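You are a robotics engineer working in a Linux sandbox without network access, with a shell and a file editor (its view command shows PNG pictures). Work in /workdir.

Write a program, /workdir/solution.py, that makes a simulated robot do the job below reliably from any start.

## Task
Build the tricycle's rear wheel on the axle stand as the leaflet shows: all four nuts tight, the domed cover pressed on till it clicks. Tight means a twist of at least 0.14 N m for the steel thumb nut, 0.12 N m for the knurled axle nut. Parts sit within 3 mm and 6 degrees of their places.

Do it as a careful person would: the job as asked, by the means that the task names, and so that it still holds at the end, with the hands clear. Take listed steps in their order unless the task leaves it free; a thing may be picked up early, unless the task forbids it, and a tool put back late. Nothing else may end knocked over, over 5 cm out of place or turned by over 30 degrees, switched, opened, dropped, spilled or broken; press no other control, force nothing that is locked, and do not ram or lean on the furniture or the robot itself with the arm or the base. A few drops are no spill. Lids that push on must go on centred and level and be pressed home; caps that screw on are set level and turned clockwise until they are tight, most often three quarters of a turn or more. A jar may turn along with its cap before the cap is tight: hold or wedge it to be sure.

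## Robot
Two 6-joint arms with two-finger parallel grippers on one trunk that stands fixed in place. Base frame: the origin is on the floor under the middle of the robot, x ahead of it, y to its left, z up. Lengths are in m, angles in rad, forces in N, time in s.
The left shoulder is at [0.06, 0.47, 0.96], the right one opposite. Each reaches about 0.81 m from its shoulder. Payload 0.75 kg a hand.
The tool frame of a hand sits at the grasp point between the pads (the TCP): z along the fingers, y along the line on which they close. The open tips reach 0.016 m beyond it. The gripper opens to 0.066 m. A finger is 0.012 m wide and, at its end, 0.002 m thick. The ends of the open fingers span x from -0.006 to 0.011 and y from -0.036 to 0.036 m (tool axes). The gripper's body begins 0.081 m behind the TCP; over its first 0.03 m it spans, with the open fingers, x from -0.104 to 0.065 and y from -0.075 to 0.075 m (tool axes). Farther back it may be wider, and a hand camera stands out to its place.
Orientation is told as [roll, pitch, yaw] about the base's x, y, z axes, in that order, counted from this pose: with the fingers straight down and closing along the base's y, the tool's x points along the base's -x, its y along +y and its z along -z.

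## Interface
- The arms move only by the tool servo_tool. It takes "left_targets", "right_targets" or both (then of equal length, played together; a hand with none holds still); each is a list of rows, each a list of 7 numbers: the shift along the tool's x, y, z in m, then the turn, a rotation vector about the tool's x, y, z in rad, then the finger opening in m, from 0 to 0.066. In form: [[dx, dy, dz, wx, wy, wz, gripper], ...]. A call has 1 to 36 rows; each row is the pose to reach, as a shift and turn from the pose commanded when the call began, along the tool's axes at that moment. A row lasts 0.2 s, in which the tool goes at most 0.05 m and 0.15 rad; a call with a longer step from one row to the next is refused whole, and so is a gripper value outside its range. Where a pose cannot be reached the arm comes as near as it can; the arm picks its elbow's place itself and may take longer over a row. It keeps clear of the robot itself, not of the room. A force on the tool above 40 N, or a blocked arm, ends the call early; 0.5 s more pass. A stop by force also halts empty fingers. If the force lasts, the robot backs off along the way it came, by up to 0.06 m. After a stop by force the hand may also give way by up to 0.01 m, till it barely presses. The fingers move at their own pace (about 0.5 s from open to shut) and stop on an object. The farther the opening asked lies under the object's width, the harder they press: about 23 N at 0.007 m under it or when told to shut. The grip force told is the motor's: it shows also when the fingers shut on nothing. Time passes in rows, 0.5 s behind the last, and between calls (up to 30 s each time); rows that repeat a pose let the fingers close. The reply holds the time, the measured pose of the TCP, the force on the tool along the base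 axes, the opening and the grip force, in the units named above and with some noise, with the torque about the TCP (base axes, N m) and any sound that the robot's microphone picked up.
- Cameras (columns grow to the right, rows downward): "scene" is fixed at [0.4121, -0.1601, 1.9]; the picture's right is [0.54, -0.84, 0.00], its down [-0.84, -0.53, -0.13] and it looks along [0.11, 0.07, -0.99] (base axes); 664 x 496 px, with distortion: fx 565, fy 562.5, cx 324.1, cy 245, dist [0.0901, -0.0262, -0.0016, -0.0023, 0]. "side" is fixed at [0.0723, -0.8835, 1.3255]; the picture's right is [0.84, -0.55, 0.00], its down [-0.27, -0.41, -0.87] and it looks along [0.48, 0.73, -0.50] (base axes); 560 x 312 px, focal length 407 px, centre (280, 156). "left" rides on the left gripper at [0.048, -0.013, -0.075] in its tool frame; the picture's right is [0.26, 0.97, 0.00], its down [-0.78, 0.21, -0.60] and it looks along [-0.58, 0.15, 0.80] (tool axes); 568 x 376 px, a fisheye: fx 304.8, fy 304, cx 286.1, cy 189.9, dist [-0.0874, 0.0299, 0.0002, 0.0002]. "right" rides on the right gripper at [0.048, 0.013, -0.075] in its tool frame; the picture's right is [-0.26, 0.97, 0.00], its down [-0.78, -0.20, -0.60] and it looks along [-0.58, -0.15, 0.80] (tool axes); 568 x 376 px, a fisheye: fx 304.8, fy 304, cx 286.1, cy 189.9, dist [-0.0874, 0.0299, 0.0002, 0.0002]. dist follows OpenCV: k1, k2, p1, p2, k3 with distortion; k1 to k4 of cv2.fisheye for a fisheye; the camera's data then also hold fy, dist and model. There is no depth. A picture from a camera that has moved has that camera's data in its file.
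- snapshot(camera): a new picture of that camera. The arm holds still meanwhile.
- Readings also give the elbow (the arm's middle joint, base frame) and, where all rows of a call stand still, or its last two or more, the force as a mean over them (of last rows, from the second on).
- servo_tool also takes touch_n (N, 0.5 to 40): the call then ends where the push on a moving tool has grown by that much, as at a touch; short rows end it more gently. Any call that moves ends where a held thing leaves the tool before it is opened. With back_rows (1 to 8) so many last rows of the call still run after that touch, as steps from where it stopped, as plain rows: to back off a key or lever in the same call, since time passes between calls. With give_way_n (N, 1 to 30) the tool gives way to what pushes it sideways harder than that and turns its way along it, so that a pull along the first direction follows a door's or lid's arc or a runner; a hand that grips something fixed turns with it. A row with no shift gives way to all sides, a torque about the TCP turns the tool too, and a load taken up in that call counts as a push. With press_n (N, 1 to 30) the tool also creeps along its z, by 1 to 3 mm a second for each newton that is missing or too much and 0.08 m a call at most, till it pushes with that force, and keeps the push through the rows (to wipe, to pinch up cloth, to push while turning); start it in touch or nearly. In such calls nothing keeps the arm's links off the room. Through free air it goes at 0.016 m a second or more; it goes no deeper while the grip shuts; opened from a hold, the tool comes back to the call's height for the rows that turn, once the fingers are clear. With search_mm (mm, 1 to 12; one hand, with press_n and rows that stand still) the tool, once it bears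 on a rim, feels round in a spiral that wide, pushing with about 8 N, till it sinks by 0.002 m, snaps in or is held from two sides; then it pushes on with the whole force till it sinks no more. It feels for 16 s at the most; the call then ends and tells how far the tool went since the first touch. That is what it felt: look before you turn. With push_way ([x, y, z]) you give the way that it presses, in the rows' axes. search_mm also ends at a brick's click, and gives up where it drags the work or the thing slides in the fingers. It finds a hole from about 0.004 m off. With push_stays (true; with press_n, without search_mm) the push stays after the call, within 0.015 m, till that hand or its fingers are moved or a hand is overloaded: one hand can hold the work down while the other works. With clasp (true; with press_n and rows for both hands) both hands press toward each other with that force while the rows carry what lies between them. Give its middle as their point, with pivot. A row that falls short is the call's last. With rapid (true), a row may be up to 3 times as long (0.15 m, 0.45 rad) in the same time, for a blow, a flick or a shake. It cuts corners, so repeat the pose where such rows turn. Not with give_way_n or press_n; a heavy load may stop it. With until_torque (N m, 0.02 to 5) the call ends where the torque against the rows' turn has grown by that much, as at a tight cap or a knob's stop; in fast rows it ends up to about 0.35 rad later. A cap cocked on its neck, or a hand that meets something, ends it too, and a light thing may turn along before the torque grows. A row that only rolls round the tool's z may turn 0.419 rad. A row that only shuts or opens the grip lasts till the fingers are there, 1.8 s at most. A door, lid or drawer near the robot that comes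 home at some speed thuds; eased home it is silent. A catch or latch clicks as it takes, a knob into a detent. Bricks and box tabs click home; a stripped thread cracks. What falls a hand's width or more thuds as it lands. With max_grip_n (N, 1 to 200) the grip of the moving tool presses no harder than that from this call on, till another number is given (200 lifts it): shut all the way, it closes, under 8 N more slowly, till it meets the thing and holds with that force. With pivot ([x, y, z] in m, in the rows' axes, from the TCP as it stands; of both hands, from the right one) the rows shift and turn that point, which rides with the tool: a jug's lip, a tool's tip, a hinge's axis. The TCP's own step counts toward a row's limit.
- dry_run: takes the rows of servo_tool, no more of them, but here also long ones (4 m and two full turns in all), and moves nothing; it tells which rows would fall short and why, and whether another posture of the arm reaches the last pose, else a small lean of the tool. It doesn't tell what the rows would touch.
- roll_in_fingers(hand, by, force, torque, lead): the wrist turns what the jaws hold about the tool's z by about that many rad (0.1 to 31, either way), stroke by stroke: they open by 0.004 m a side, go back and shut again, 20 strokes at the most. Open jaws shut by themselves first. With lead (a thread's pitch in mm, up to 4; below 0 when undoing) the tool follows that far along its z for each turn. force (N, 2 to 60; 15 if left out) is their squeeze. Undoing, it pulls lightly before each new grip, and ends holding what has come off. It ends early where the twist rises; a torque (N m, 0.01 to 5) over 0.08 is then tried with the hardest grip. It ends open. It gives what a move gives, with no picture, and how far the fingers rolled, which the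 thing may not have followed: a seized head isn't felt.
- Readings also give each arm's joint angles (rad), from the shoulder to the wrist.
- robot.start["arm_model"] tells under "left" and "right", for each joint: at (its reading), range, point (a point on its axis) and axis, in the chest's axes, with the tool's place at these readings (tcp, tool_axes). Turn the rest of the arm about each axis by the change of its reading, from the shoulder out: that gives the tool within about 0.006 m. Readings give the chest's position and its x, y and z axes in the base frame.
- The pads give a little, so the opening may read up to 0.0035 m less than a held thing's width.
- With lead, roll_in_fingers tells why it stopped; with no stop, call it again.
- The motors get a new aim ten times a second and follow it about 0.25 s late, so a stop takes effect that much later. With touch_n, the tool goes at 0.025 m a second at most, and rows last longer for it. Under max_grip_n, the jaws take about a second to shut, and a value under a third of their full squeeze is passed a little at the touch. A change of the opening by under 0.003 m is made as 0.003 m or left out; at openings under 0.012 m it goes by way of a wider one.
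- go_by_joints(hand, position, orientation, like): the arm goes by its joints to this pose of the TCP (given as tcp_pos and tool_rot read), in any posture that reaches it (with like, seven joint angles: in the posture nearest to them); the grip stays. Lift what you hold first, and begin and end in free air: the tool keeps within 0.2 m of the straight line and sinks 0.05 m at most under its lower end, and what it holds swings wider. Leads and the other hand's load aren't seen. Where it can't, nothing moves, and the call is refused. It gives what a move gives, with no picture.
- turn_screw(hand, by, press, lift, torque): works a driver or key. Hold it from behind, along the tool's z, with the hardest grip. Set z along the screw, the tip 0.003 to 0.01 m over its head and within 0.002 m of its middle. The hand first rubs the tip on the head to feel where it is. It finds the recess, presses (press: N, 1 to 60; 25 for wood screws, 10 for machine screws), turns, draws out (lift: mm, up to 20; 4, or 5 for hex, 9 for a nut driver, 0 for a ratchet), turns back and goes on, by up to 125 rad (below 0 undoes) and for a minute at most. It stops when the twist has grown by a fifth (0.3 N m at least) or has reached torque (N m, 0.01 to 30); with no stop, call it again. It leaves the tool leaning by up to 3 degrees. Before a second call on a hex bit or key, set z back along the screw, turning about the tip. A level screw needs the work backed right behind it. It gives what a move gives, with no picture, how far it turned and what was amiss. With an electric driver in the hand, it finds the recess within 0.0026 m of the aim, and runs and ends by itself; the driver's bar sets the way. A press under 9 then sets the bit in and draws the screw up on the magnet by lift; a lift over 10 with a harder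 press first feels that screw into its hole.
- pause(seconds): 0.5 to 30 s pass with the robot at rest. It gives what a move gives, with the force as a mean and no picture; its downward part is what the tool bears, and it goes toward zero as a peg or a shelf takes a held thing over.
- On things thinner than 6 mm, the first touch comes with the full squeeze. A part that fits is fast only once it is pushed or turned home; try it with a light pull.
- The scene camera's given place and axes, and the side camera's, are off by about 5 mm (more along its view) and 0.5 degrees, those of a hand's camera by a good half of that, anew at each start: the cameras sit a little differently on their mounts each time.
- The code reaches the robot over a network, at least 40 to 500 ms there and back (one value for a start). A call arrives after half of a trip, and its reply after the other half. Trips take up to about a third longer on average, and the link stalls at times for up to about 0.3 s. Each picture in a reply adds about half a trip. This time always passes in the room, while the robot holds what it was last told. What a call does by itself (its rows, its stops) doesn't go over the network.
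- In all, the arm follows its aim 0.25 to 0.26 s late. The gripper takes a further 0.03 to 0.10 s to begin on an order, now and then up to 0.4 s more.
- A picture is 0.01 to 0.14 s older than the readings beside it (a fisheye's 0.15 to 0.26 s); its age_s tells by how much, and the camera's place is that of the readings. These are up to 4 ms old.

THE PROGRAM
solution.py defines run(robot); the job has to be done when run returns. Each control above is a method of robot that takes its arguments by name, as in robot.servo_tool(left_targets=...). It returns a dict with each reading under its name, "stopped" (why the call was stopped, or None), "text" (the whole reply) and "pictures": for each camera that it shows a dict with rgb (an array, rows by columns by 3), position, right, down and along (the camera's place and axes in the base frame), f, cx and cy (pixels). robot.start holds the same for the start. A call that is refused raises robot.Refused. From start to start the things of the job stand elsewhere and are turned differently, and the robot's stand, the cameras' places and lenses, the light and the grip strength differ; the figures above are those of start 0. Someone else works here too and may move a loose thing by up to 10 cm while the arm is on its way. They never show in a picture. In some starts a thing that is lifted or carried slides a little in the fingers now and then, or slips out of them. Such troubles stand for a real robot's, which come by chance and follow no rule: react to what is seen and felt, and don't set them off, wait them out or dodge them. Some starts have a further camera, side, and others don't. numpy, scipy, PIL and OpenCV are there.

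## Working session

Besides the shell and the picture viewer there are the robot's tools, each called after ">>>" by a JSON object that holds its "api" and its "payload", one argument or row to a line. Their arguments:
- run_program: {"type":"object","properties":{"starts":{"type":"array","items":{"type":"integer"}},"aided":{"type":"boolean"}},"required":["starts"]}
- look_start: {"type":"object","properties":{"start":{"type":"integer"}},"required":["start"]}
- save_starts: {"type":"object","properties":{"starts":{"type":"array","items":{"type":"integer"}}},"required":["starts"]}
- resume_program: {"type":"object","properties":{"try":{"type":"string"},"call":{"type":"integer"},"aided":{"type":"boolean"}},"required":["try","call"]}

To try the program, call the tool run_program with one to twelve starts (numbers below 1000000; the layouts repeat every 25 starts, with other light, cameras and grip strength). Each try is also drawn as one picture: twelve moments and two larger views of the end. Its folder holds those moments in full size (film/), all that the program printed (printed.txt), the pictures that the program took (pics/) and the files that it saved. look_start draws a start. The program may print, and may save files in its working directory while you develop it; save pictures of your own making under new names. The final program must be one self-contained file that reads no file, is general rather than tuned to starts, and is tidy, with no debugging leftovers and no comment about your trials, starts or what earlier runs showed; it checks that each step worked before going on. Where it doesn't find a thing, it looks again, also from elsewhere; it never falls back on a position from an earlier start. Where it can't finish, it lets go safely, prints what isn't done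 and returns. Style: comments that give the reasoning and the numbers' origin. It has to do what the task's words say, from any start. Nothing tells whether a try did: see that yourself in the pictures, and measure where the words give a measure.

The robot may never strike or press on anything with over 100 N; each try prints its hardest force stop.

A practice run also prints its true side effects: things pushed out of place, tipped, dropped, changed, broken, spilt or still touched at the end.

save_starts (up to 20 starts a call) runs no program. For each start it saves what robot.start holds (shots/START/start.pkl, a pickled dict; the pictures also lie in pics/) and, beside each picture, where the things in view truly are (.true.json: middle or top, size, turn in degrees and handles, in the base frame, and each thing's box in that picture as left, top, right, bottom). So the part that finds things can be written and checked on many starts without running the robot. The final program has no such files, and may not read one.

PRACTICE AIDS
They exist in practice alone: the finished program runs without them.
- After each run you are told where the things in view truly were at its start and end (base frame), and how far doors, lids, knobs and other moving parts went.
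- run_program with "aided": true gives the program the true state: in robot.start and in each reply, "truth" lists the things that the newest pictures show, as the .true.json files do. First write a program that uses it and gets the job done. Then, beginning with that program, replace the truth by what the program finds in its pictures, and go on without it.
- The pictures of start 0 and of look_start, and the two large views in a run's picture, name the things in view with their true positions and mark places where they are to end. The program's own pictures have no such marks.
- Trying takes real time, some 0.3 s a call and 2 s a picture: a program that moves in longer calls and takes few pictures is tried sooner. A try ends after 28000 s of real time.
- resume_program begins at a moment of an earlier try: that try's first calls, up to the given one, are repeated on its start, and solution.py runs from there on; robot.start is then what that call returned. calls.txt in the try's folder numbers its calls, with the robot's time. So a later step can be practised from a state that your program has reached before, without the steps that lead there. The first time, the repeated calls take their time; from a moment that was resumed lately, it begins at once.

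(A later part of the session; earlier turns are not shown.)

```bash
cd /workdir; cat src/a_math.py src/b_fit.py src/c_shapes.py
```

```text
import contextlib
import copy
import itertools

import cv2
import numpy as np
from scipy.ndimage import distance_transform_edt
from scipy.spatial.transform import Rotation

MM = 1e-3
DEG = np.pi / 180
UP = np.array([0.0, 0.0, 1.0])
FINGERS_DOWN = np.diag([-1.0, 1.0, -1.0])   # tool axes at roll = pitch = yaw = 0


# ----------------------------------------------------------------- small maths

def norm(v):
    return float(np.linalg.norm(v))


def unit(v):
    return v / (np.linalg.norm(v, axis=-1, keepdims=True) + 1e-12)


def cross(a, b):
    return a[..., [1, 2, 0]] * b[..., [2, 0, 1]] - a[..., [2, 0, 1]] * b[..., [1, 2, 0]]


def skew(w):
    return np.array([[0, -w[2], w[1]], [w[2], 0, -w[0]], [-w[1], w[0], 0.0]])


def turn(w):
    """Rotation matrix of a rotation vector."""
    angle, K = norm(w), skew(w)
    if angle < 1e-9:
        return np.eye(3) + K
    return np.eye(3) + np.sin(angle) / angle * K + (1 - np.cos(angle)) / angle ** 2 * K @ K


def rotvec(R):
    return Rotation.from_matrix(R).as_rotvec()


def swing(a, b):
    """Smallest rotation that takes direction a to direction b."""
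    axis = cross(a, b)
    if norm(axis) < 1e-9:
        axis = 1e-9 * cross(a, np.array([0.6, 0.8, 0.0]))
    return turn(axis / norm(axis) * np.arctan2(norm(axis), a @ b))


def wrap(angle, period=2 * np.pi):
    return (angle + period / 2) % period - period / 2


def heading(azimuth):
    return np.array([np.cos(azimuth), np.sin(azimuth), 0.0])


def azimuth_of(v):
    return float(np.arctan2(v[1], v[0]))


def bearing(R):
    """The azimuth that a hand faces."""
    return azimuth_of(cross(R[:, 1], UP))


def leaning(azimuth, lean):
    """Tool axes with the fingers leant from straight down towards `azimuth`; they close level."""
    return turn(UP * azimuth) @ turn(np.array([0, -lean, 0.0])) @ FINGERS_DOWN


# ------------------------------------------------------- pictures and edge fits

class View:
    """One picture with its lens and the present estimate of the camera's pose."""

    def __init__(self, picture, cast=1.0):
        self.rgb = (np.asarray(picture["rgb"]) / cast).astype(np.float32)
        self.smooth = cv2.GaussianBlur(self.rgb, (0, 0), 0.6)
        self.height, self.width = self.rgb.shape[:2]
        self.focal = np.array([picture["f"], picture.get("fy", picture["f"])], float)
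        self.centre = np.array([picture["cx"], picture["cy"]], float) - 0.5
        self.dist = np.array(picture.get("dist", np.zeros(5)), float)
        self.fisheye = picture.get("model") == "fisheye"
        axes = np.array([picture["right"], picture["down"], picture["along"]], float).T
        self.R = Rotation.from_matrix(axes).as_matrix()
        self.p = np.array(picture["position"], float)
        self.hidden = np.zeros((self.height, self.width), bool)   # pixels that show the robot
        if self.fisheye:
            # The lens's image circle ends near the corners; beyond it all is black.
            v, u = np.mgrid[:self.height, :self.width]
            self.hidden = np.hypot(u - self.centre[0], v - self.centre[1]) > 0.98 * self.focal[0]
        self.prior = self.field = None

    def edges(self):
        if self.field is None:
            self.field = edge_map(self, 1.0)
        return self.field

    def project(self, X):
        x, y, z = np.moveaxis((X - self.p) @ self.R, -1, 0)
        k = self.dist
        if self.fisheye:
            r = np.hypot(x, y) + 1e-12
            a = np.arctan2(r, z)
            s = a * a
            gain = a * (1 + s * (k[0] + s * (k[1] + s * (k[2] + s * k[3])))) / r
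            return np.stack([x * gain, y * gain], -1) * self.focal + self.centre
        z = np.maximum(z, 1e-3)
        x, y = x / z, y / z
        s = np.minimum(x * x + y * y, 1.5)
        gain = 1 + s * (k[0] + s * (k[1] + s * k[4]))
        return np.stack([x * gain + 2 * k[2] * x * y + k[3] * (s + 2 * x * x),
                         y * gain + k[2] * (s + 2 * y * y) + 2 * k[3] * x * y], -1) * self.focal + self.centre

    def rays(self, uv):
        """Unit directions, in the world, of the pixels uv."""
        K = np.array([[self.focal[0], 0, self.centre[0]], [0, self.focal[1], self.centre[1]], [0, 0, 1]])
        undistort = cv2.fisheye.undistortPoints if self.fisheye else cv2.undistortPoints
        xy = undistort(np.asarray(uv, float).reshape(-1, 1, 2), K, self.dist).reshape(-1, 2)
        return unit(np.c_[xy, np.ones(len(xy))]) @ self.R.T

    def shows(self, uv, border=3):
        u, v = np.rint(uv[..., 0]).astype(int), np.rint(uv[..., 1]).astype(int)
        inside = (u >= border) & (u < self.width - border) & (v >= border) & (v < self.height - border)
        return inside & ~self.hidden[np.clip(v, 0, self.height - 1), np.clip(u, 0, self.width - 1)]

    def sample(self, uv, image=None):
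        image = self.smooth if image is None else image
        flat = uv.reshape(-1, 2).astype(np.float32)
        grid = np.resize(flat, (len(flat) // 1024 + 1, 1024, 2))
        out = cv2.remap(image, grid, None, cv2.INTER_LINEAR, borderMode=cv2.BORDER_REPLICATE)
        return out.reshape((-1,) + image.shape[2:])[:len(flat)].reshape(uv.shape[:-1] + image.shape[2:])


def colour_cast(picture):
    """The tint that a camera gives to grey. The table is the bluest of the large, lit surfaces."""
    rgb = cv2.resize(np.asarray(picture["rgb"]), (64, 48), interpolation=cv2.INTER_AREA).reshape(-1, 3) + 1.0
    rgb = rgb[(rgb.min(1) > 60) & (rgb.max(1) < 235)]
    warmth = rgb[:, 0] / rgb[:, 2]
    low, high = np.percentile(warmth, (8, 25))
    grey = np.median(rgb[(warmth >= low) & (warmth <= high)], 0)
    return grey / grey.mean()


class Shape:
    """A part's form in its own frame (mm in, m stored): solids that hide, and edges that show.

    tubes: (x, y, inner radius, outer radius, bottom, top); boxes: (low corner, high corner);
    rings: (x, y, radius, height), round edges; walls: (x, y, radius, bottom, top), cylinders whose
    two outlines show; lines: (from, to), straight edges; bends: (radius of the fillet's middle,
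    its height, fillet radius, +1 above or -1 below), rounded outer shoulders.
    """

    def __init__(self, tubes=(), boxes=(), rings=(), walls=(), lines=(), bends=()):
        self.tubes = np.array(tubes, float).reshape(-1, 6) * MM
        self.boxes = np.array(boxes, float).reshape(-1, 2, 3) * MM
        self.rings = np.array(rings, float).reshape(-1, 4) * MM
        self.walls = np.array(walls, float).reshape(-1, 5) * MM
        self.lines = np.array(lines, float).reshape(-1, 2, 3) * MM
        self.bends = np.array(bends, float).reshape(-1, 4) * MM

    def joined(self, other, place, central, names=("tubes", "rings", "walls")):
        """This shape with what of another one, upright at `place`, is centred on the z axis, or is not."""
        x, y, z = place
        shifts = {"tubes": (x, y, 0, 0, z, z), "rings": (x, y, 0, z), "walls": (x, y, 0, z, z)}
        both = copy.copy(self)
        for name in names:
            rows = getattr(other, name) + shifts[name]
            rows = rows[(np.hypot(rows[:, 0], rows[:, 1]) < 1 * MM) == central]
            setattr(both, name, np.vstack([getattr(self, name), rows]))
        return both

    def outline(self, eye, step):
        """Edge points seen from `eye`, `step` radians apart: places, tangents, the edge's number."""
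        points, tangents = [], []

        def straight(a, b):
            n = int(np.clip(norm(b - a) / (step * norm((a + b) / 2 - eye)), 2, 120))
            points.append(a + np.outer((np.arange(n) + 0.5) / n, b - a))
            tangents.append(np.tile(unit(b - a), (n, 1)))

        def spokes(centre, r):
            n = int(np.clip(2 * np.pi * r / (step * norm(centre - eye)), 10, 200))
            a = np.arange(n) * 2 * np.pi / n
            return np.c_[np.cos(a), np.sin(a), 0 * a]

        for x, y, r, z in self.rings:
            out = spokes(np.array([x, y, z]), r)
            points.append((x, y, z) + r * out)
            tangents.append(cross(UP, out))
        for x, y, r, z0, z1 in self.walls:
            to_eye = eye[:2] - (x, y)
            half = np.arccos(min(r / (norm(to_eye) + 1e-9), 1.0))
            for side in (1, -1):
                foot = np.array([x, y, 0]) + r * heading(azimuth_of(to_eye) + side * half)
                straight(*(foot + UP * z for z in (z0, z1)[::side]))
        for a, b in self.lines:
            straight(a, b)
        for r, z, fillet, side in self.bends:
            out = spokes(UP * z, r + fillet)
            sight = eye - (r * out + UP * z)
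            facing = unit(np.outer((sight * out).sum(1), -UP) + sight[:, 2:] * out) * np.sign(sight[:, 2:])
            keep = facing[:, 2] * side >= 0     # where the fillet's surface turns away from the eye
            points.append((r * out + UP * z + fillet * facing)[keep])
            tangents.append(cross(facing, unit(sight))[keep])
        number = np.concatenate([np.full(len(p), i) for i, p in enumerate(points)])
        return np.vstack(points), np.vstack(tangents), number

    def blocks(self, X, eye, slack=0.15 * MM):
        """Which sight lines from the points X to `eye` pass through a solid."""
        d = eye - X
        d[np.abs(d) < 1e-9] = 1e-9
        hit = np.zeros(len(X), bool)
        if len(self.tubes):
            x, y, inner, outer, z0, z1 = (c[:, None] for c in self.tubes.T)
            ox, oy = X[:, 0] - x, X[:, 1] - y
            a, b, c = d[:, 0] ** 2 + d[:, 1] ** 2, ox * d[:, 0] + oy * d[:, 1], ox * ox + oy * oy
            root = np.sqrt(np.maximum(b * b - a * (c - (outer - slack) ** 2), 0))
            ta, tb = (z0 + slack - X[:, 2]) / d[:, 2], (z1 - slack - X[:, 2]) / d[:, 2]
            t0 = np.maximum(np.maximum(np.minimum(ta, tb), (-b - root) / a), 0)
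            t1 = np.minimum(np.minimum(np.maximum(ta, tb), (-b + root) / a), 1)
            widest = np.maximum(a * t0 * t0 + 2 * b * t0 + c, a * t1 * t1 + 2 * b * t1 + c)
            hit |= ((t1 > t0) & (widest > (inner + slack) ** 2)).any(0)
        for low, high in self.boxes:
            ta, tb = (low + slack - X) / d, (high - slack - X) / d
            hit |= np.minimum(np.maximum(ta, tb).min(1), 1) > np.maximum(np.minimum(ta, tb).max(1), 0)
        return hit

    def distance(self, X):
        """From the points X to the nearest solid; 0 inside."""
        gaps = [np.linalg.norm(np.maximum(np.maximum(low - X, X - high), 0), axis=1) for low, high in self.boxes]
        for x, y, inner, outer, z0, z1 in self.tubes:
            r = np.hypot(X[:, 0] - x, X[:, 1] - y)
            gaps.append(np.hypot(r - np.clip(r, inner, outer), X[:, 2] - np.clip(X[:, 2], z0, z1)))
        return np.min(gaps, 0)


class Body:
    """A shape at a pose. `prior` (set by `expect`) frees it in a fit."""

    def __init__(self, kind, p, R=None):
        self.kind, self.shape = kind, SHAPES.get(kind) or Shape()
        self.p = np.array(p, float)
        self.R = np.eye(3) if R is None else np.array(R)
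        self.prior, self.resting, self.merit, self.match, self.seen = None, False, 0.0, 1.0, 0
        self.views = []     # the pictures that last showed it from close by

    def copy(self):
        return copy.copy(self)

    def within(self, p, R):
        """This body as seen from the frame at p, R."""
        return Body(self.kind, (self.p - p) @ R, R.T @ self.R)

    def borne_by(self, p, R):
        """Where this body is when the frame that it is given in is at p, R."""
        return Body(self.kind, p + R @ self.p, R @ self.R)

    @property
    def middle(self):
        return self.p + self.axis * HEIGHT[self.kind] / 2

    @property
    def axis(self):
        return self.R[:, 2]

    @property
    def tilt(self):
        return float(np.arccos(np.clip(self.R[2, 2], -1, 1)))


def expect(thing, shift, tilt, spin=None, axes=np.eye(3)):
    """Free a body or view in the next fit, with these deviations about its present pose."""
    sigma = np.r_[np.broadcast_to(shift, 3), tilt, tilt, tilt if spin is None else spin]
    frame = np.kron(np.eye(2), axes)
    thing.prior = (thing.p.copy(), thing.R.copy(), frame @ np.diag(sigma ** -2.0) @ frame.T)
    return thing


def visible_edges(view, body, others=(), spacing=3.0):
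    """The body's edge points that the view shows: own-frame places, pixels, pixel normals, numbers."""
    local, tangent, number = body.shape.outline((view.p - body.p) @ body.R, spacing / view.focal[0])
    X = body.p + local @ body.R.T
    uv = view.project(X)
    keep = np.flatnonzero(view.shows(uv) & ((X - view.p) @ view.R[:, 2] > 0.01))
    for other in [body] + [o for o in others if o is not body]:
        keep = keep[~other.shape.blocks((X[keep] - other.p) @ other.R, (view.p - other.p) @ other.R)]
    along = unit(view.project(X[keep] + 1e-4 * tangent[keep] @ body.R.T) - uv[keep])
    return local[keep], uv[keep], along[:, ::-1] * (1, -1), number[keep]


def find_edges(view, uv, normal, reach):
    """Along each normal, the offset (px) of the best colour edge within `reach`, and its strength."""
    s = np.arange(-reach - 1.5, reach + 1.51, 0.5)
    line = uv[:, None] + s[None, :, None] * normal[:, None]
    along = (normal[:, ::-1] * (1, -1))[:, None]
    colour = sum(view.sample(line + k * along) for k in (-1.2, 0, 1.2)) / 3
    step = np.linalg.norm(colour[:, 4:] - colour[:, :-4], axis=2) / 2
    # Dark parts have weak edges in absolute terms, so steps count relative to the brightness.
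    step /= np.sqrt(colour[:, 2:-2].mean(2) / 100 + 0.25)
    s, middle = s[3:-3], step[:, 1:-1]
    peak = (middle >= step[:, :-2]) & (middle > step[:, 2:]) & view.shows(line[:, 3:-3], 1)
    merit = np.where(peak, middle / (middle + EDGE_STEP), 0) * np.exp(-0.5 * (s / (0.8 * reach)) ** 2)
    i, row = merit.argmax(1), np.arange(len(uv))
    a, b, c = step[row, i], step[row, i + 1], step[row, i + 2]
    offset = s[i] + 0.25 * np.clip((a - c) / np.minimum(a - 2 * b + c, -1e-6), -1, 1)
    return offset, np.where(merit[row, i] > 0, b * b / (b * b + EDGE_STEP ** 2), 0)


EDGE_STEP = 7.0     # colour change per pixel that counts as half an edge; grain gives about 2
EDGE_SIGMA = 0.8    # px; neighbours err together, so more than the scatter of about 0.3 px


def fit(views, bodies, reaches=(5, 3, 2, 1.5), hiders=()):
    """Move the freed views and bodies until the bodies' edges lie on those of the pictures.

    Each gets `match` (share of the visible outline that lies on an edge), `all_round` (the same
    for the edges of the worst direction) and `seen` (how many points that is of). Each freed thing
    gets `cov`, its 6 x 6 covariance (shift, turn).
    """
    free = [t for t in list(views) + list(bodies) if t.prior is not None]
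    slot = {id(t): slice(6 * i, 6 * i + 6) for i, t in enumerate(free)}
    for reach in reaches:
        groups = []
        for view in views:
            for body in bodies:
                local, uv, normal, _ = visible_edges(view, body, list(bodies) + list(hiders))
                if len(uv):
                    offset, strength = find_edges(view, uv, normal, reach)
                    groups.append((view, body, local, uv + normal * offset[:, None], normal, strength))
        for _ in range(3):
            H, g = np.zeros((6 * len(free),) * 2), np.zeros(6 * len(free))
            for t in free:
                p, R, information = t.prior
                H[slot[id(t)], slot[id(t)]] = information
                g[slot[id(t)]] = information @ np.r_[p - t.p, rotvec(R @ t.R.T)]
            for t in list(views) + list(bodies):
                t.tally = np.zeros((2, 2, 2))
            for view, body, local, target, normal, strength in groups:
                X = body.p + local @ body.R.T
                uv = view.project(X + 1e-5 * np.vstack([np.zeros(3), np.eye(3)])[:, None])
                miss = ((target - uv[0]) * normal).sum(1)
                grad = ((uv[1:] - uv[0]) * normal).sum(2).T / 1e-5
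                J = np.zeros((len(X), len(g)))
                for t, sign in ((body, 1), (view, -1)):
                    if t.prior is not None:
                        J[:, slot[id(t)]] = sign * np.c_[grad, cross(X - t.p, grad)]
                    t.tally += [normal.T * (strength / (1 + (miss / 0.9) ** 4)) @ normal, normal.T @ normal]
                weight = strength / (1 + (miss / (0.3 * reach)) ** 2) ** 2 / EDGE_SIGMA ** 2
                H += J.T @ (J * weight[:, None])
                g += J.T @ (weight * miss)
            if not free:
                break
            change = np.linalg.solve(H, g)
            for t in free:
                t.p = t.p + change[slot[id(t)]][:3]
                t.R = turn(change[slot[id(t)]][3:]) @ t.R
    for t in list(views) + list(bodies):
        found, drawn = t.tally
        t.seen = round(np.trace(drawn))
        t.match = np.trace(found) / max(t.seen, 1)
        t.all_round = np.linalg.eigvals(np.linalg.solve(drawn + np.eye(2), found)).real.min()
    covariance = np.linalg.inv(H)
    for t in free:
        t.cov, t.prior = covariance[slot[id(t)], slot[id(t)]], None


def edge_map(view, blur):
    """Per pixel, how much of an edge is there and which way it runs (as a doubled angle)."""
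    gx, gy = (cv2.Sobel(view.smooth, cv2.CV_32F, *order, scale=1 / 8) for order in ((1, 0), (0, 1)))
    xx, yy, xy = (gx * gx).sum(2), (gy * gy).sum(2), (gx * gy).sum(2)
    total = xx + yy + EDGE_STEP ** 2 * (view.smooth.mean(2) / 100 + 0.25)
    field = np.dstack([xx - yy, 2 * xy]) / total[..., None]
    field[view.hidden] = 0
    return cv2.GaussianBlur(field, (0, 0), blur)


def edge_agreement(view, field, uv, normal):
    """For each of many guesses (first axis of uv): how well the edges there run as the model's."""
    doubled = np.stack([normal[..., 0] ** 2 - normal[..., 1] ** 2, 2 * normal[..., 0] * normal[..., 1]], -1)
    return ((view.sample(uv, field) * doubled).sum(-1) * view.shows(uv, 1)).mean(-1)



# ------------------------------------------------------------------- the parts
# Sizes in mm, measured from close pictures of the parts. Each frame has its origin in the middle
# of the part's underside and z along its axis, the way up that the leaflet shows.

def rim(middle, x, y, z):
    corners = [(middle + x, y, z), (middle - x, y, z), (middle - x, -y, z), (middle + x, -y, z)]
    return list(zip(corners, corners[1:] + corners[:1]))


def sleeve(bore, radius, height, chamfer):
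    low, high = chamfer, height - chamfer
    return Shape(tubes=[(0, 0, bore, radius, low, high)], walls=[(0, 0, radius, low, high)],
                 rings=[(0, 0, r, z) for r in (bore, radius) for z in (low, high)])


def stand(x):
    return dict(boxes=[((x - 49.6, -64.8, 0), (x + 49.6, 64.8, 14.6))],
                lines=rim(x, 49.6, 64.8, 14.6) + rim(x, 50, 65, 0),
                tubes=[(x, 0, 0, 13.1, 14, 23.4), (x, 0, 0, 4.8, 22, 81), (x, 0, 0, 2.9, 80, 92.8)],
                rings=[(x, 0, 13.1, 22.6), (x, 0, 2.9, 92.8)], walls=[(x, 0, 4.8, 24, 80), (x, 0, 3.9, 83, 91)])


STUD_CIRCLE = 44.1 * MM
STUDS = [STUD_CIRCLE / MM * heading(a * DEG)[:2] for a in (0, 120, 240)]
# In the board's frame: the place of the axle, and that of the bare one of the board's two pegs.
AXLE, PEG = np.array([(40, 0, 0), (-110, 290, 0)]) * MM
BOARD = dict(boxes=[((-159.6, -390, -8.5), (159.6, 390, 0))], lines=rim(0, 159.6, 390, 0) + rim(0, 160, 390, -8.5))
SHAPES = {
    "board": Shape(**BOARD),
    "stand": Shape(**stand(0)),
    "fixture": Shape(**{name: BOARD.get(name, []) + rows for name, rows in stand(AXLE[0] / MM).items()}),
    "pegs": Shape(tubes=[(0, 0, 0, 4.2, 0, 13), (0, -60, 0, 4.2, 0, 13)], rings=[(0, 0, 4.2, 13)],
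                  walls=[(0, 0, 4.2, 0, 13)]),
    "collar": sleeve(4.9, 10.7, 12, 0.6),
    "studded disc": Shape(
        tubes=[(0, 0, 5, 73.1, 0, 1.3), (0, 0, 5, 65.6, 0, 12), (0, 0, 7, 10.8, 12, 31.4)]
        + [(*s, 0, 1.7, 12, 27.8) for s in STUDS],
        rings=[(0, 0, 73.1, 1.3), (0, 0, 65.6, 12), (0, 0, 10.8, 31.4), (0, 0, 7, 31.4)],
        walls=[(0, 0, 10.8, 13, 31)] + [(*s, 1.8, 13, 27) for s in STUDS]),
    "tyre": Shape(tubes=[(0, 0, 67, 77, 0.9, 20.8), (0, 0, 67, 84, 7, 14)],
                  rings=[(0, 0, 66.6, 20.8), (0, 0, 67, 0.9)],
                  bends=[(79.2, 14.1, 6.7, 1), (79.2, 7, 6.7, -1)]),
    "drilled disc": Shape(
        tubes=[(0, 0, 63.1, 73.2, 12, 13.5), (0, 0, 63.1, 65.6, 0, 12), (0, 0, 11.3, 65.6, 0, 2.7),
               (0, 0, 11.3, 16.1, 0, 15.7)],
        rings=[(0, 0, 73.2, 13.2), (0, 0, 63.1, 13.5), (0, 0, 16.1, 15.7), (0, 0, 11.3, 15.7)]
        + [(*s, 3.3, 2.7) for s in STUDS]),
    "thumb nut": Shape(
        tubes=[(0, 0, 2.3, 9.9, 11, 18), (0, 0, 2.3, 9.3, 9.2, 20), (0, 0, 2.3, 7, 0, 9.2)],
        rings=[(0, 0, 9.3, 20), (0, 0, 2.3, 20), (0, 0, 9.3, 9.2), (0, 0, 7, 0), (0, 0, 2.3, 0)],
        walls=[(0, 0, 9.9, 11, 18), (0, 0, 7, 0, 9.2)]),
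    "bush": Shape(tubes=[(0, 0, 4.9, 13, 10, 18), (0, 0, 4.9, 6.8, 0, 10)],
                  rings=[(0, 0, 13, 18), (0, 0, 4.9, 18), (0, 0, 13, 10), (0, 0, 6.8, 0), (0, 0, 4.9, 0)],
                  walls=[(0, 0, 13, 10, 18), (0, 0, 6.8, 0, 10)]),
    "washer": sleeve(5.55, 19.6, 5.1, 0),
    "axle nut": sleeve(3.7, 10.4, 12, 0.1),
    "cover": Shape(tubes=[(0, 0, 0, 19, 0, 13.8), (0, 0, 0, 14, 13, 19)], walls=[(0, 0, 19, 0, 13.8)],
                   rings=[(0, 0, 19, 0), (0, 0, 19, 13.8)], bends=[(10.4, 12.9, 8.2, 1)]),
    # A finger's three clearest edges, in the tool frame, from the face that grips.
    **{f"finger {s}": Shape(lines=[((7.5, 0, 16.3), (-1, 0, 16.3)),
                                   ((-1.8, 0.25 * s, 14), (-19.5, 5.15 * s, -35)),
                                   ((9, 3.25 * s, 14), (17, 19.7 * s, -25))]) for s in (1, -1)},
}
RADIUS = {"collar": 10.7, "studded disc": 73.1, "tyre": 86, "drilled disc": 73.2, "thumb nut": 10,
          "bush": 13, "washer": 19.6, "axle nut": 10.6, "cover": 19}
HEIGHT = {"collar": 12, "studded disc": 32, "tyre": 21.5, "drilled disc": 16, "thumb nut": 20,
          "bush": 18, "washer": 5, "axle nut": 12, "cover": 21}
RADIUS, HEIGHT = ({kind: size * MM for kind, size in table.items()} for table in (RADIUS, HEIGHT))
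BOARD_HALF, BOARD_THICKNESS = np.array([160, 390]) * MM, 8.5 * MM
PEG_SHOULDER = 8 * MM       # the washer waits on a peg, this far above the board

# The corners of one finger's two convex pieces, blade and root: tool x, y from the gripping face, z.
FINGER = [np.array(piece) * MM for piece in (
    [(8.5, 0, 16.3), (-1, 0, 16.3), (8.5, 2.3, 16.3), (-1, 2.3, 16.3),
     (19.8, 5.4, -38.6), (19.8, 25.4, -38.6), (-20.8, 5.4, -38.6), (-16, 22, -38.6)],
    [(x, y, z) for x, z in ((20, -38.6), (25, -42), (27.5, -50), (25, -58), (19, -62), (19, -80), (-24, -80),
                            (-24, -46), (-20.8, -38.6)) for y in (5.4 - 0.105 * (z + 38.6), 29)])]
# The gripper's body: its rail, the camera's side and the block opposite (spans from the data sheet).
PALM = np.array([(x, y, z) for z in (-81, -111) for x, half in ((-104, 30), (-65, 30), (-25, 75), (25, 75), (65, 30))
                 for y in np.linspace(-half, half, 7)]
                + [(x, y, -70) for x in (40, 58) for y in (-26, -13, 0, 13, 26)]) * MM


def hand_points(opening):
    """Points all over the fingers and the gripper's body, in the tool frame."""
    blade, root = FINGER
    share = np.linspace(0, 1, 9)[:, None, None]
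    finger = np.vstack([(blade[:4] * (1 - share) + blade[[4, 6, 5, 7]] * share).reshape(-1, 3), root])
    finger = finger + ACROSS * opening / 2
    return np.vstack([finger, finger * (1, -1, 1), PALM])
```

```bash
cd /workdir; cat tmp/ho.py; echo ------; cat tmp/ho2.py; echo ------; cat tmp/ho3.py; echo -----; cat dev/lib3.py; echo ----; cat dev/harness.py; echo ---; cat exp/full.py; cat build.sh
```

```text
import sys,re; sys.path.insert(0,'/workdir/dev')
from lib3 import *
ims=[]
for run in sorted(glob.glob('/workdir/runs/039_*')+glob.glob('/workdir/runs/041_*')):
    L={e['n']:e for e in pickle.load(open(run+'/log.pkl','rb'))}
    for m in re.finditer(r'\[(\d+)\] pick tyre right.*az 38',open(run+'/out.txt').read()):
        n=int(m[1]); f=[f for f in views_of(run) if int(f[-7:-4])>n][0]; v,b=load_view(f)
        if not b.left.held: continue
        part,=b.held(b.left); trials=[part.copy(),part.copy()]; others=b.standing()
        shifted_to_edges(v,v.edges(),trials[1],9*MM,1*MM,others)
        for t,reach in zip(trials,(6,4)): b.refine(t,[v],False,others,(reach,4,3,2,1.5))
        b.robot=type('R',(),dict(truth=S)) if 0 else None
        T=[t for t in L[int(f[-7:-4])]['rep']['truth'] if t['name']=='solid tyre']; W=[t for t in pickle.load(open(run+'/start.pkl','rb'))['truth'] if t['name']=='thick axle washer'][0]
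        b.robot=type('R',(),dict(truth={'thick axle washer':W}))
        e=lambda x:(true_of(b,x.middle)-T[0]['centre'])/MM
        print(run[-3:],f[-7:-4],'v%.2f'%v.match,'prior',e(part),' | '.join('m %.2f/%.2f n %d %s t%.0f'%(t.match,t.all_round,t.seen,e(t),t.tilt/DEG) for t in trials))
------
import sys,re; sys.path.insert(0,'/workdir/dev')
from lib3 import *
for name,ns in (('100',(121,133)),('114',(130,142,166,214))):
    run='/workdir/runs/041_start'+name
    L={e['n']:e for e in pickle.load(open(run+'/log.pkl','rb'))}
    W=[t for t in pickle.load(open(run+'/start.pkl','rb'))['truth'] if t['name']=='thick axle washer'][0]
    for n in ns:
        v,b=load_view(run+'/view_%03d.pkl'%n)
        b.robot=type('R',(),dict(truth={'thick axle washer':W}))
        part,=b.held(b.left); others=b.standing()
        T=[t for t in L[n]['rep']['truth'] if t['name']=='solid tyre']
        e=lambda x:(true_of(b,x.middle)-T[0]['centre'])/MM
        out=[]
        for z in (-6,-3,0,3,6,9):
            t=part.copy(); t.p=t.p+UP*z*MM
            s=shifted_to_edges(v,v.edges(),t,9*MM,1*MM,others)
            b.refine(t,[v],False,others,(4,3,2,1.5)); out.append('%d: s%.1f m %.2f %s'%(z,s,t.match,e(t)))
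        print(name,n,' | '.join(out))
run='/workdir/runs/041_start114'
for n in (266,268):
    v,b=load_view(run+'/view_%03d.pkl'%n); part=[x for x in b.loose if x.kind=='drilled disc'][0]
    print(n,(part.p-b.axle)/MM,part.tilt/DEG,part.resting,b.on_board(part.middle))
    others=b.things(part)
    for g,resting in b.guesses('drilled disc',part.middle,0.3):
        g.R=g.R@turn(UP*azimuth_of(part.R[:,0]))
        s=shifted_to_edges(v,v.edges(),g,12*MM,1.5*MM,others); t0=g.tilt; b.refine(g,[v],resting,others,(4,3,2,1.5))
        print('   ',resting,'%.0f -> %.1f s %.1f m %.2f/%.2f n %d'%(t0/DEG,g.tilt/DEG,s,g.match,g.all_round,g.seen),(g.p-b.axle)/MM)
------
import sys,re; sys.path.insert(0,'/workdir/dev')
from lib3 import *
run='/workdir/runs/041_start114'; ims=[]
for n in (266,268):
    v,b=load_view(run+'/view_%03d.pkl'%n); part=[x for x in b.loose if x.kind=='drilled disc'][0]
    others=b.things(part); best=None
    for z in (-6,-3,0,3,6):
        g=Body(part.kind,np.r_[part.p[:2],b.board.p[2]+z*MM],turn(UP*azimuth_of(part.R[:,0])))
        s=shifted_to_edges(v,v.edges(),g,12*MM,1.*MM,others); spun_to_edges(v,g,others,np.arange(-60,60,1.5)*DEG); b.refine(g,[v],False,others,(4,3,2,1.5),steady=True)
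        print('   ',z,'%.1f s %.1f m %.2f/%.2f n %d'%(g.tilt/DEG,s,g.match,g.all_round,g.seen),(g.p-b.axle)/MM)
        if best is None or g.match>best.match: best=g
    ims.append(show(v,[best,b.board],None,1,gain=1.4))
cv2.imwrite('p.png',np.hstack(ims))
-----
import sys,glob,json,pickle,os,time
sys.path.insert(0,'/workdir/dev')
from plot import *
_src='\n'.join(open(f).read() for f in sorted(glob.glob('/workdir/src/*.py'))+['/workdir/dev/harness.py'])
open('/tmp/_src3.py','w').write(_src)
exec(compile(_src,'/tmp/_src3.py','exec'),globals())
Bench.look=_look
def load_view(f):
    u=Upk(open(f,'rb')); u.robot=None; v,b=u.load()
    v.rgb=v.rgb.astype(np.float32); v.smooth=cv2.GaussianBlur(v.rgb,(0,0),0.6); return v,b
def views_of(run): return sorted(glob.glob(run+'/view_*.pkl'))
def load_pic(f):
    d=json.load(open(f[:-4]+'.json')); d['rgb']=cv2.imread(f)[...,::-1].copy(); return d
def pics(run,cam=None):
    return sorted(glob.glob(run+'/pics/*_%s.png'%(cam or '*')),key=lambda f:int(os.path.basename(f).split('_')[0]))
def start_truth(s):
    d={}
    for f in glob.glob(f'/workdir/shots/{s%25}/pics/*.true.json'):
        for t in json.load(open(f))['things']: d[(t['name'],tuple(t['centre']))]=t
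    return list(d.values())
def label(im,text):
    cv2.putText(im,text,(3,14),0,0.5,(0,0,0),3); cv2.putText(im,text,(3,14),0,0.5,(0,255,255),1); return im
Body.seen=0
----


# ===================================================================== dev harness
import pickle, os, time, sys, traceback
np.set_printoptions(precision=1, suppress=True, linewidth=200)
NAME={'black axle collar':'collar','studded wheel disc':'studded disc','solid tyre':'tyre','drilled wheel disc':'drilled disc','nylon wheel bush':'bush','thick axle washer':'washer','steel thumb nut':'thumb nut','knurled axle nut':'axle nut','domed axle cover':'cover','axle stand':'stand','wheel board':'board'}


class Log:
    def __init__(s, robot):
        s.r, s.start, s.Refused, s.n, s.log, s.truth, s.t = robot, robot.start, robot.Refused, 0, [], {}, 0
        s.pic, s.first_truth = 0, None
        s.take(robot.start)

    def take(s, rep):
        s.t = rep.get('t', s.t)
        s.last_truth = rep.get('truth') or []
        for t in s.last_truth:
            if t['name'] not in s.truth: s.truth[t['name']] = t

    def __getattr__(s, n):
        if n.startswith('__'): raise AttributeError(n)
        def f(**kw):
            rep = getattr(s.r, n)(**kw)
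            s.n += 1
            s.take(rep)
            s.log.append(dict(n=s.n, call=n, kw=kw, rep={k: v for k, v in rep.items() if k != 'pictures'}))
            if rep.get('stopped') and 'torque grew' not in rep['stopped']: print('!  [%d] stopped: %s' % (s.n, rep['stopped'][:110]))
            if rep.get('heard'): print('%s  [%d] heard %s' % (' ' if rep['heard'] == 'snap' else '!', s.n, rep['heard']))
            return rep
        return f


class Pk(pickle.Pickler):
    def persistent_id(s, o):
        if isinstance(o, Log): return ('robot',)
        if isinstance(o, View) and not getattr(o, 'keep', 0): return ('none',)
        if isinstance(o, Shape) and any(v is o for v in SHAPES.values()): return ('shape', [k for k, v in SHAPES.items() if v is o][0])
        if isinstance(o, type) and o.__name__ in ('Shape', 'Bench', 'Handler', 'Arm', 'Body', 'View', 'Job') : return ('class', o.__name__)
        return None


class Upk(pickle.Unpickler):
    def persistent_load(s, i):
        return None if i[0] == 'none' else s.robot if i[0] == 'robot' else SHAPES[i[1]] if i[0] == 'shape' else globals()[i[1]]


def save(b, tag):
    with open('state_%s.pkl' % tag, 'wb') as f: Pk(f).dump((b, b.robot.n, b.robot.truth))
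    print('== state %s at call %d, t=%.0f, cpu=%.0f' % (tag, b.robot.n, b.robot.t, time.process_time()))


def load(robot, path):
    u = Upk(open(path, 'rb')); u.robot = robot
    b, n, truth = u.load()
    if robot is not None: robot.n, robot.truth = n, truth
    return b


def true_of(b, p):
    w = b.robot.truth['thick axle washer']['centre']
    S = np.array([w[0] + 0.15, w[1] - 0.23, 0.7487])
    yaw = wrap(azimuth_of(b.board.R[:, 0]), np.pi)
    return S + turn(-UP * yaw) @ (p - b.board.p - b.board.R @ AXLE)


def compare(b, things):
    for t in things:
        k = NAME.get(t['name'])
        if k in (None, 'stand', 'board'): continue
        c = [x for x in b.loose if x.kind == k]
        x = min(c, key=lambda x: norm(true_of(b, x.middle) - t['centre']), default=None)
        if x is None or norm(true_of(b, x.middle) - t['centre']) > 0.03: print('   MISSING', k, t['centre'], t.get('tilt'))
        else:
            e = (true_of(b, x.middle) - t['centre']) * 1e3
            tl = x.tilt / DEG
            if k in EITHER_WAY_UP: tl = min(tl, 180 - tl)
            if norm(e[:2]) > 2 or abs(e[2]) > 2.5 or abs(tl - (t.get('tilt') or 0)) > 4: print('   %s err %s tilt %.0f/%s m %.2f' % (k, e, tl, t.get('tilt'), x.match))
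    if len(b.loose + b.built) != 11: print('   count', len(b.loose + b.built), [x.kind for x in b.loose])


def show(view, bodies, name, scale=2, crop=None, hiders=(), gain=1.0):
    im = np.clip(view.rgb[..., ::-1] * gain, 0, 255).astype(np.uint8)
    x0, y0, x1, y1 = [int(c) for c in crop] if crop is not None else (0, 0, view.width, view.height)
    x0 = max(x0, 0); y0 = max(y0, 0)
    im = cv2.resize(im[y0:y1, x0:x1], None, fx=scale, fy=scale, interpolation=cv2.INTER_CUBIC)
    for i, b in enumerate(bodies):
        l, uv, n, num = visible_edges(view, b, list(bodies) + list(hiders))
        for u in uv:
            c = ((u - (x0, y0) + 0.5) * scale - 0.5)
            cv2.circle(im, (int(c[0] * 16), int(c[1] * 16)), 12 if scale >= 2 else 8, [(255, 255, 0), (255, 0, 255), (0, 255, 0), (0, 255, 255)][i % 4], -1, cv2.LINE_AA, 4)
    if name: cv2.imwrite(name + '.jpg', im, [cv2.IMWRITE_JPEG_QUALITY, 92])
    return im


_look = Bench.look
def look(self, arm, *a, **k):
    view = _look(self, arm, *a, **k)
    view.call = self.robot.n
    with open('view_%03d.pkl' % view.call, 'wb') as f:
        v = copy.copy(view); v.rgb = np.clip(v.rgb, 0, 255).astype(np.uint8); v.smooth = v.field = None; v.keep = 1
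        Pk(f).dump((v, self))
    return view
Bench.look = look


class Tee:
    """everything goes to out.txt; only lines that start with ! are printed"""
    def __init__(s, out): s.out, s.f, s.buf = out, open('out.txt', 'w'), ''
    def write(s, t):
        s.f.write(t); s.f.flush(); s.buf += t
        while '\n' in s.buf:
            line, s.buf = s.buf.split('\n', 1)
            if line.startswith(('!', 'Trying', 'Stopped', 'The ')): s.out.write(line + '\n')
    def flush(s): pass


_run = run
def run(robot):
    pickle.dump(robot.start, open('start.pkl', 'wb'))
    robot = Log(robot)
    sys.stdout = Tee(sys.stdout)
    try:
        go(robot)
    except Exception:
        traceback.print_exc(file=sys.stdout); print('! crashed', traceback.format_exc().split('\n')[-2])
    finally:
        pickle.dump(robot.log, open('log.pkl', 'wb'))
        print('!end: calls %d t=%.0f cpu=%.0f' % (robot.n, robot.t, time.process_time()))


def truth_of(b, body):
    e = true_of(b, body.middle)
    c = [t for t in b.robot.last_truth if NAME.get(t['name']) == body.kind]
    t = min(c, key=lambda t: norm(e - t['centre']), default=None)
    if t is None: return ''
    return 'est-true %s z %.1f tilt %s yaw %s' % ((e - t['centre']) * 1e3, t['foot_top_z'][0] * 1e3 - 748.7, t['tilt'], t['yaw'])


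def trace(cls, name, before=None, after=None):
    f = getattr(cls, name)
    def g(self, *a, **k):
        x = before(self, *a, **k) if before else None
        r = f(self, *a, **k)
        if after: after(self, x, r, *a, **k)
        return r
    setattr(cls, name, g)

def say(b, *a): print(' [%d]' % b.robot.n, *a)
def frame(arm): return turn(UP * bearing(arm.pose()[1]))

def t_survey(b, x, r):
    say(b, 'survey: missing', b.missing())
    if b.robot.first_truth and not b.built and not hasattr(b, 'surveyed'): b.surveyed = 1; compare(b, b.robot.first_truth)
trace(Bench, 'survey', after=t_survey)
def t_board(b, x, r, camera): b.robot.first_truth = b.robot.last_truth
trace(Bench, 'find_board', after=t_board)
def t_place(b, x, r, arm, view, *a):
    if not view.placed: say(b, 'view not placed')
    elif norm(b.axle - x) > 1.2 * MM: say(b, 'stand shifted', (b.axle - x) / MM, 'match %.2f/%.2f' % (view.match, view.stand.match))
trace(Bench, 'place', lambda b, *a: b.axle.copy(), t_place)
def t_pick(b, arm, part, held, giver=None):
    R = hand_for(held, part.p, part.R)[1]
    say(b, 'pick', part.kind, arm.side, 'at', (part.p - b.axle) / MM, 'tilt %.0f' % (part.tilt / DEG), 'slant %.0f az %.0f' % (np.arccos(-held.R[2, 2]) / DEG, bearing(R) / DEG), 'seat ease %.2f' % (b.best_seat(held, b.seats(part.kind))[0] if b.seats(part.kind) else -1))
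trace(Handler, 'pick', t_pick)
def t_close(b, x, r, arm, kind):
    if not getattr(b, 'screwing', 0): say(b, '  closed %.1f of %.1f' % (arm.width / MM, GRIPS[kind][0] / MM), b.robot.log[-1]['rep'][arm.side + '_gripper_force'], 'moved', (arm.pose()[0] - x) @ frame(arm) / MM)
trace(Handler, 'close_on', lambda b, arm, kind: arm.pose()[0], t_close)
def t_hold(b, old, body, arm):
    R = arm.pose()[1]
    say(b, '  hold m %.2f/%.2f n %d' % (body.match, body.all_round, body.seen), 'shift', R @ (arm.held.middle - old.middle) @ frame(arm) / MM, 'turn', R @ rotvec(arm.held.R @ old.R.T) @ frame(arm) / DEG, 'w %.1f' % (arm.width / MM), truth_of(b, b.held(arm)[0]))
trace(Handler, 'check_hold', lambda b, arm: arm.held, t_hold)
trace(Handler, 'set_down', lambda b, arm: say(b, 'set down', arm.side))
def t_settle(arm, n, r, p, R, *a):
    e = (arm.pose()[0] - p) @ frame(arm) / MM
    print('      settle', arm.robot.n - n, e, rotvec(arm.pose()[1] @ R.T) @ frame(arm) / DEG) if norm(e) > 1.5 and arm.robot.n - n else 0
    STATS.append((arm.robot.n - n, norm(e)))
STATS = []
trace(Arm, 'settle', lambda arm, *a: arm.robot.n, t_settle)
def where(b, seat):
    h, = b.held(b.right); s = b.on_wheel(seat, 0); F = frame(b.right)
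    return '%s tilt %s' % ((h.p - s.p) @ F / MM, rotvec(h.R @ s.R.T) @ F / DEG)
trace(Job, 'put_on', lambda b, seat: say(b, 'put on', seat.kind, 'ease %.2f' % b.best_seat(b.right.held, [seat])[0], 'angle %.0f' % (b.angle_of(seat) / DEG) * (seat.kind == 'thumb nut')))
for _n in ('line_up', 'wiggle', 'slide_on'):
    trace(Job, _n, after=lambda b, x, r, seat, *a, n=_n: say(b, ' ', n, where(b, seat)))
def t_gauge(b, x, part, view, seat):
    say(b, '  gauge', part and 'm %.2f/%.2f n %d %s tilt %.1f %s' % (part.match, part.all_round, part.seen, (part.p - b.on_wheel(seat, 0).p) / MM, part.tilt / DEG, truth_of(b, part)))
trace(Job, 'gauge', after=t_gauge)
def t_glide(b, x, r, held, place, azimuth, **k):
    arm = b.right; p, R = arm.pose(); rep = b.robot.log[-1]['rep']
    d = (p - b.hand_on(held, place, bearing(R))[0]) @ turn(UP * azimuth_of(place - arm.shoulder)) / MM
    if not r or norm(d) > globals().get('DMIN', 7) or k.get('until_torque', 0) > 0.07 or not getattr(b, 'screwing', 0):
        say(b, '  glide', k.get('until_torque', ''), 'STOP' * (not r), 'az %.0f -> %.0f (%.0f)' % (x / DEG, bearing(R) / DEG, azimuth / DEG), d, 'Tz %.2f w %.1f t %.1f' % (rep['right_torque'][2], arm.width / MM, rep['t']))
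    b.turned = getattr(b, 'turned', 0) + (x - bearing(R)) * (arm.opening == 0)
trace(Job, 'glide', lambda b, *a, **k: bearing(b.right.pose()[1]), t_glide)
def t_screw(b, *a): b.screwing, b.turned = 1, 0; say(b, 'screw')
def t_screwed(b, *a): b.screwing = 0; say(b, 'tight after %.1f turns' % (b.turned / 2 / np.pi))
trace(Job, 'screw', t_screw, t_screwed)
trace(Job, 'turn_wheel', lambda b, seat, h, by: say(b, 'turn wheel from %.0f by %.0f' % (b.angle_of(seat) / DEG, by / DEG)), lambda b, x, r, seat, h, by: say(b, '  now at %.0f' % (b.angle_of(seat) / DEG)))
trace(Job, 'press_dome', lambda b, seat: print('! press dome'))
trace(Arm, 'push', lambda arm, f: print('   push', f) if norm(f) else 0)
trace(Job, 'enter', after=lambda b, x, r, seat: save(b, '%02d' % len(b.built)))
trace(Job, 'start', after=lambda b, x, r: save(b, '00'))
trace(Job, 'recover', lambda b: save(b, 'mishap%d' % b.robot.n))

def final(b):
    """truth of the finished wheel"""
    b.robot.snapshot(camera='scene'); T = b.robot.last_truth
    S = [t for t in T if t['name'] == 'axle stand']
    s = np.array(STATS); print('settles', len(s), 'mean tries %.2f' % s[:, 0].mean(), 'err pct', np.percentile(s[:, 1], (50, 90, 100))) if len(s) else 0
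    for t in T:
        if NAME.get(t['name']): print('  truth', NAME[t['name']], (np.array(t['centre']) - true_of(b, b.axle)) * 1e3, 'tilt', t['tilt'], 'z %.1f' % (t['foot_top_z'][0] * 1e3 - 748.7))
trace(Job, 'finish', after=lambda b, x, r: final(b) if b.robot.truth else 0)

def resume(robot, path, recover=False):
    b = load(robot, path)
    robot.first_truth = None
    try:
        if recover: b.recover()
        for kind in ORDER[len(b.built):]: b.mount(kind)
        print('The wheel is built')
    except Trouble as t: print('Stopped', t)
    b.finish()

def t_stand(b, x, r): say(b, 'find_stand moved', (b.axle - x) / MM)
trace(Bench, 'find_stand', lambda b: b.axle.copy(), t_stand)
---

class Enough(Exception): pass
T0 = time.time()
_take = Log.take
def take(s, rep):
    _take(s, rep)
    if time.time() - T0 > 125 * 60: raise Enough('real time is up')
Log.take = take
def t_rec(b):
    b.n_mis = getattr(b, "n_mis", 0) + 1
    if b.n_mis > 7: raise Enough('too many mishaps')
trace(Job, 'recover', t_rec)
trace(Job, 'enter', after=lambda *a: print('   real %.0f min' % ((time.time() - T0) / 60)))

def go(robot):
    _run(robot)
#!/bin/bash
# build.sh [experiment file]: with an experiment, the dev harness is appended
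cd /workdir
if [ -n "$1" ]; then cat src/*.py dev/harness.py "$1" > solution.py; else cat src/*.py > solution.py; fi
python3 -c "import ast;ast.parse(open('solution.py').read())" && wc -l solution.py
```

```bash
cd /workdir; grep -n -B6 -A8 "fingers caught" runs/041_start100/out.txt | cut -c1-220 | head -60
```

```text
189- [526]   glide 0.07  az 77 -> -12 (-13) [ 0.8 12.6  0.9] Tz 0.10 w 18.7 t 1407.3
190- [528]   glide 0.07 STOP az 76 -> 63 (-13) [ 1.7 21.5  0.7] Tz -0.06 w 18.7 t 1412.6
191- [530]   glide   az 63 -> 77 (77) [-0.6  8.5 -1.1] Tz -0.01 w 25.0 t 1415.8
192-      settle 4 [ 2.9  4.  -0.6] [ 0.6 -0.2  0.5]
193- [535]   glide 0.2  az 77 -> -13 (-13) [ 1.1  2.4 -1.4] Tz 0.18 w 18.7 t 1428.6
194- [537]   glide   az -13 -> 75 (77) [  0.1 -14.2  -2.5] Tz -0.08 w 24.6 t 1434.0
195:Trying again: the fingers caught on something beside the thumb nut.
196-== state mishap537 at call 537, t=1434, cpu=73
197- [544] find_stand moved [0. 0. 0.]
198- [545]   gauge None
199- [547]   gauge m 0.76/0.69 n 110 [-1.2 -0.7 53.8] tilt 1.1 est-true [-5.6  2.4  0.5] z 53.3 tilt 0 yaw -99.0
200- [547] screw
201- [553]   glide 0.07 STOP az 76 -> 39 (-14) [ 0.3 11.4 -0. ] Tz -0.03 w 18.7 t 1468.7
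202-      settle 2 [-0.9  0.9 -1.9] [0.4 0.3 0.2]
203- [558]   glide 0.2 STOP az 76 -> -10 (-14) [ 0.  22.7 -1.6] Tz -0.17 w 18.7 t 1482.1
```

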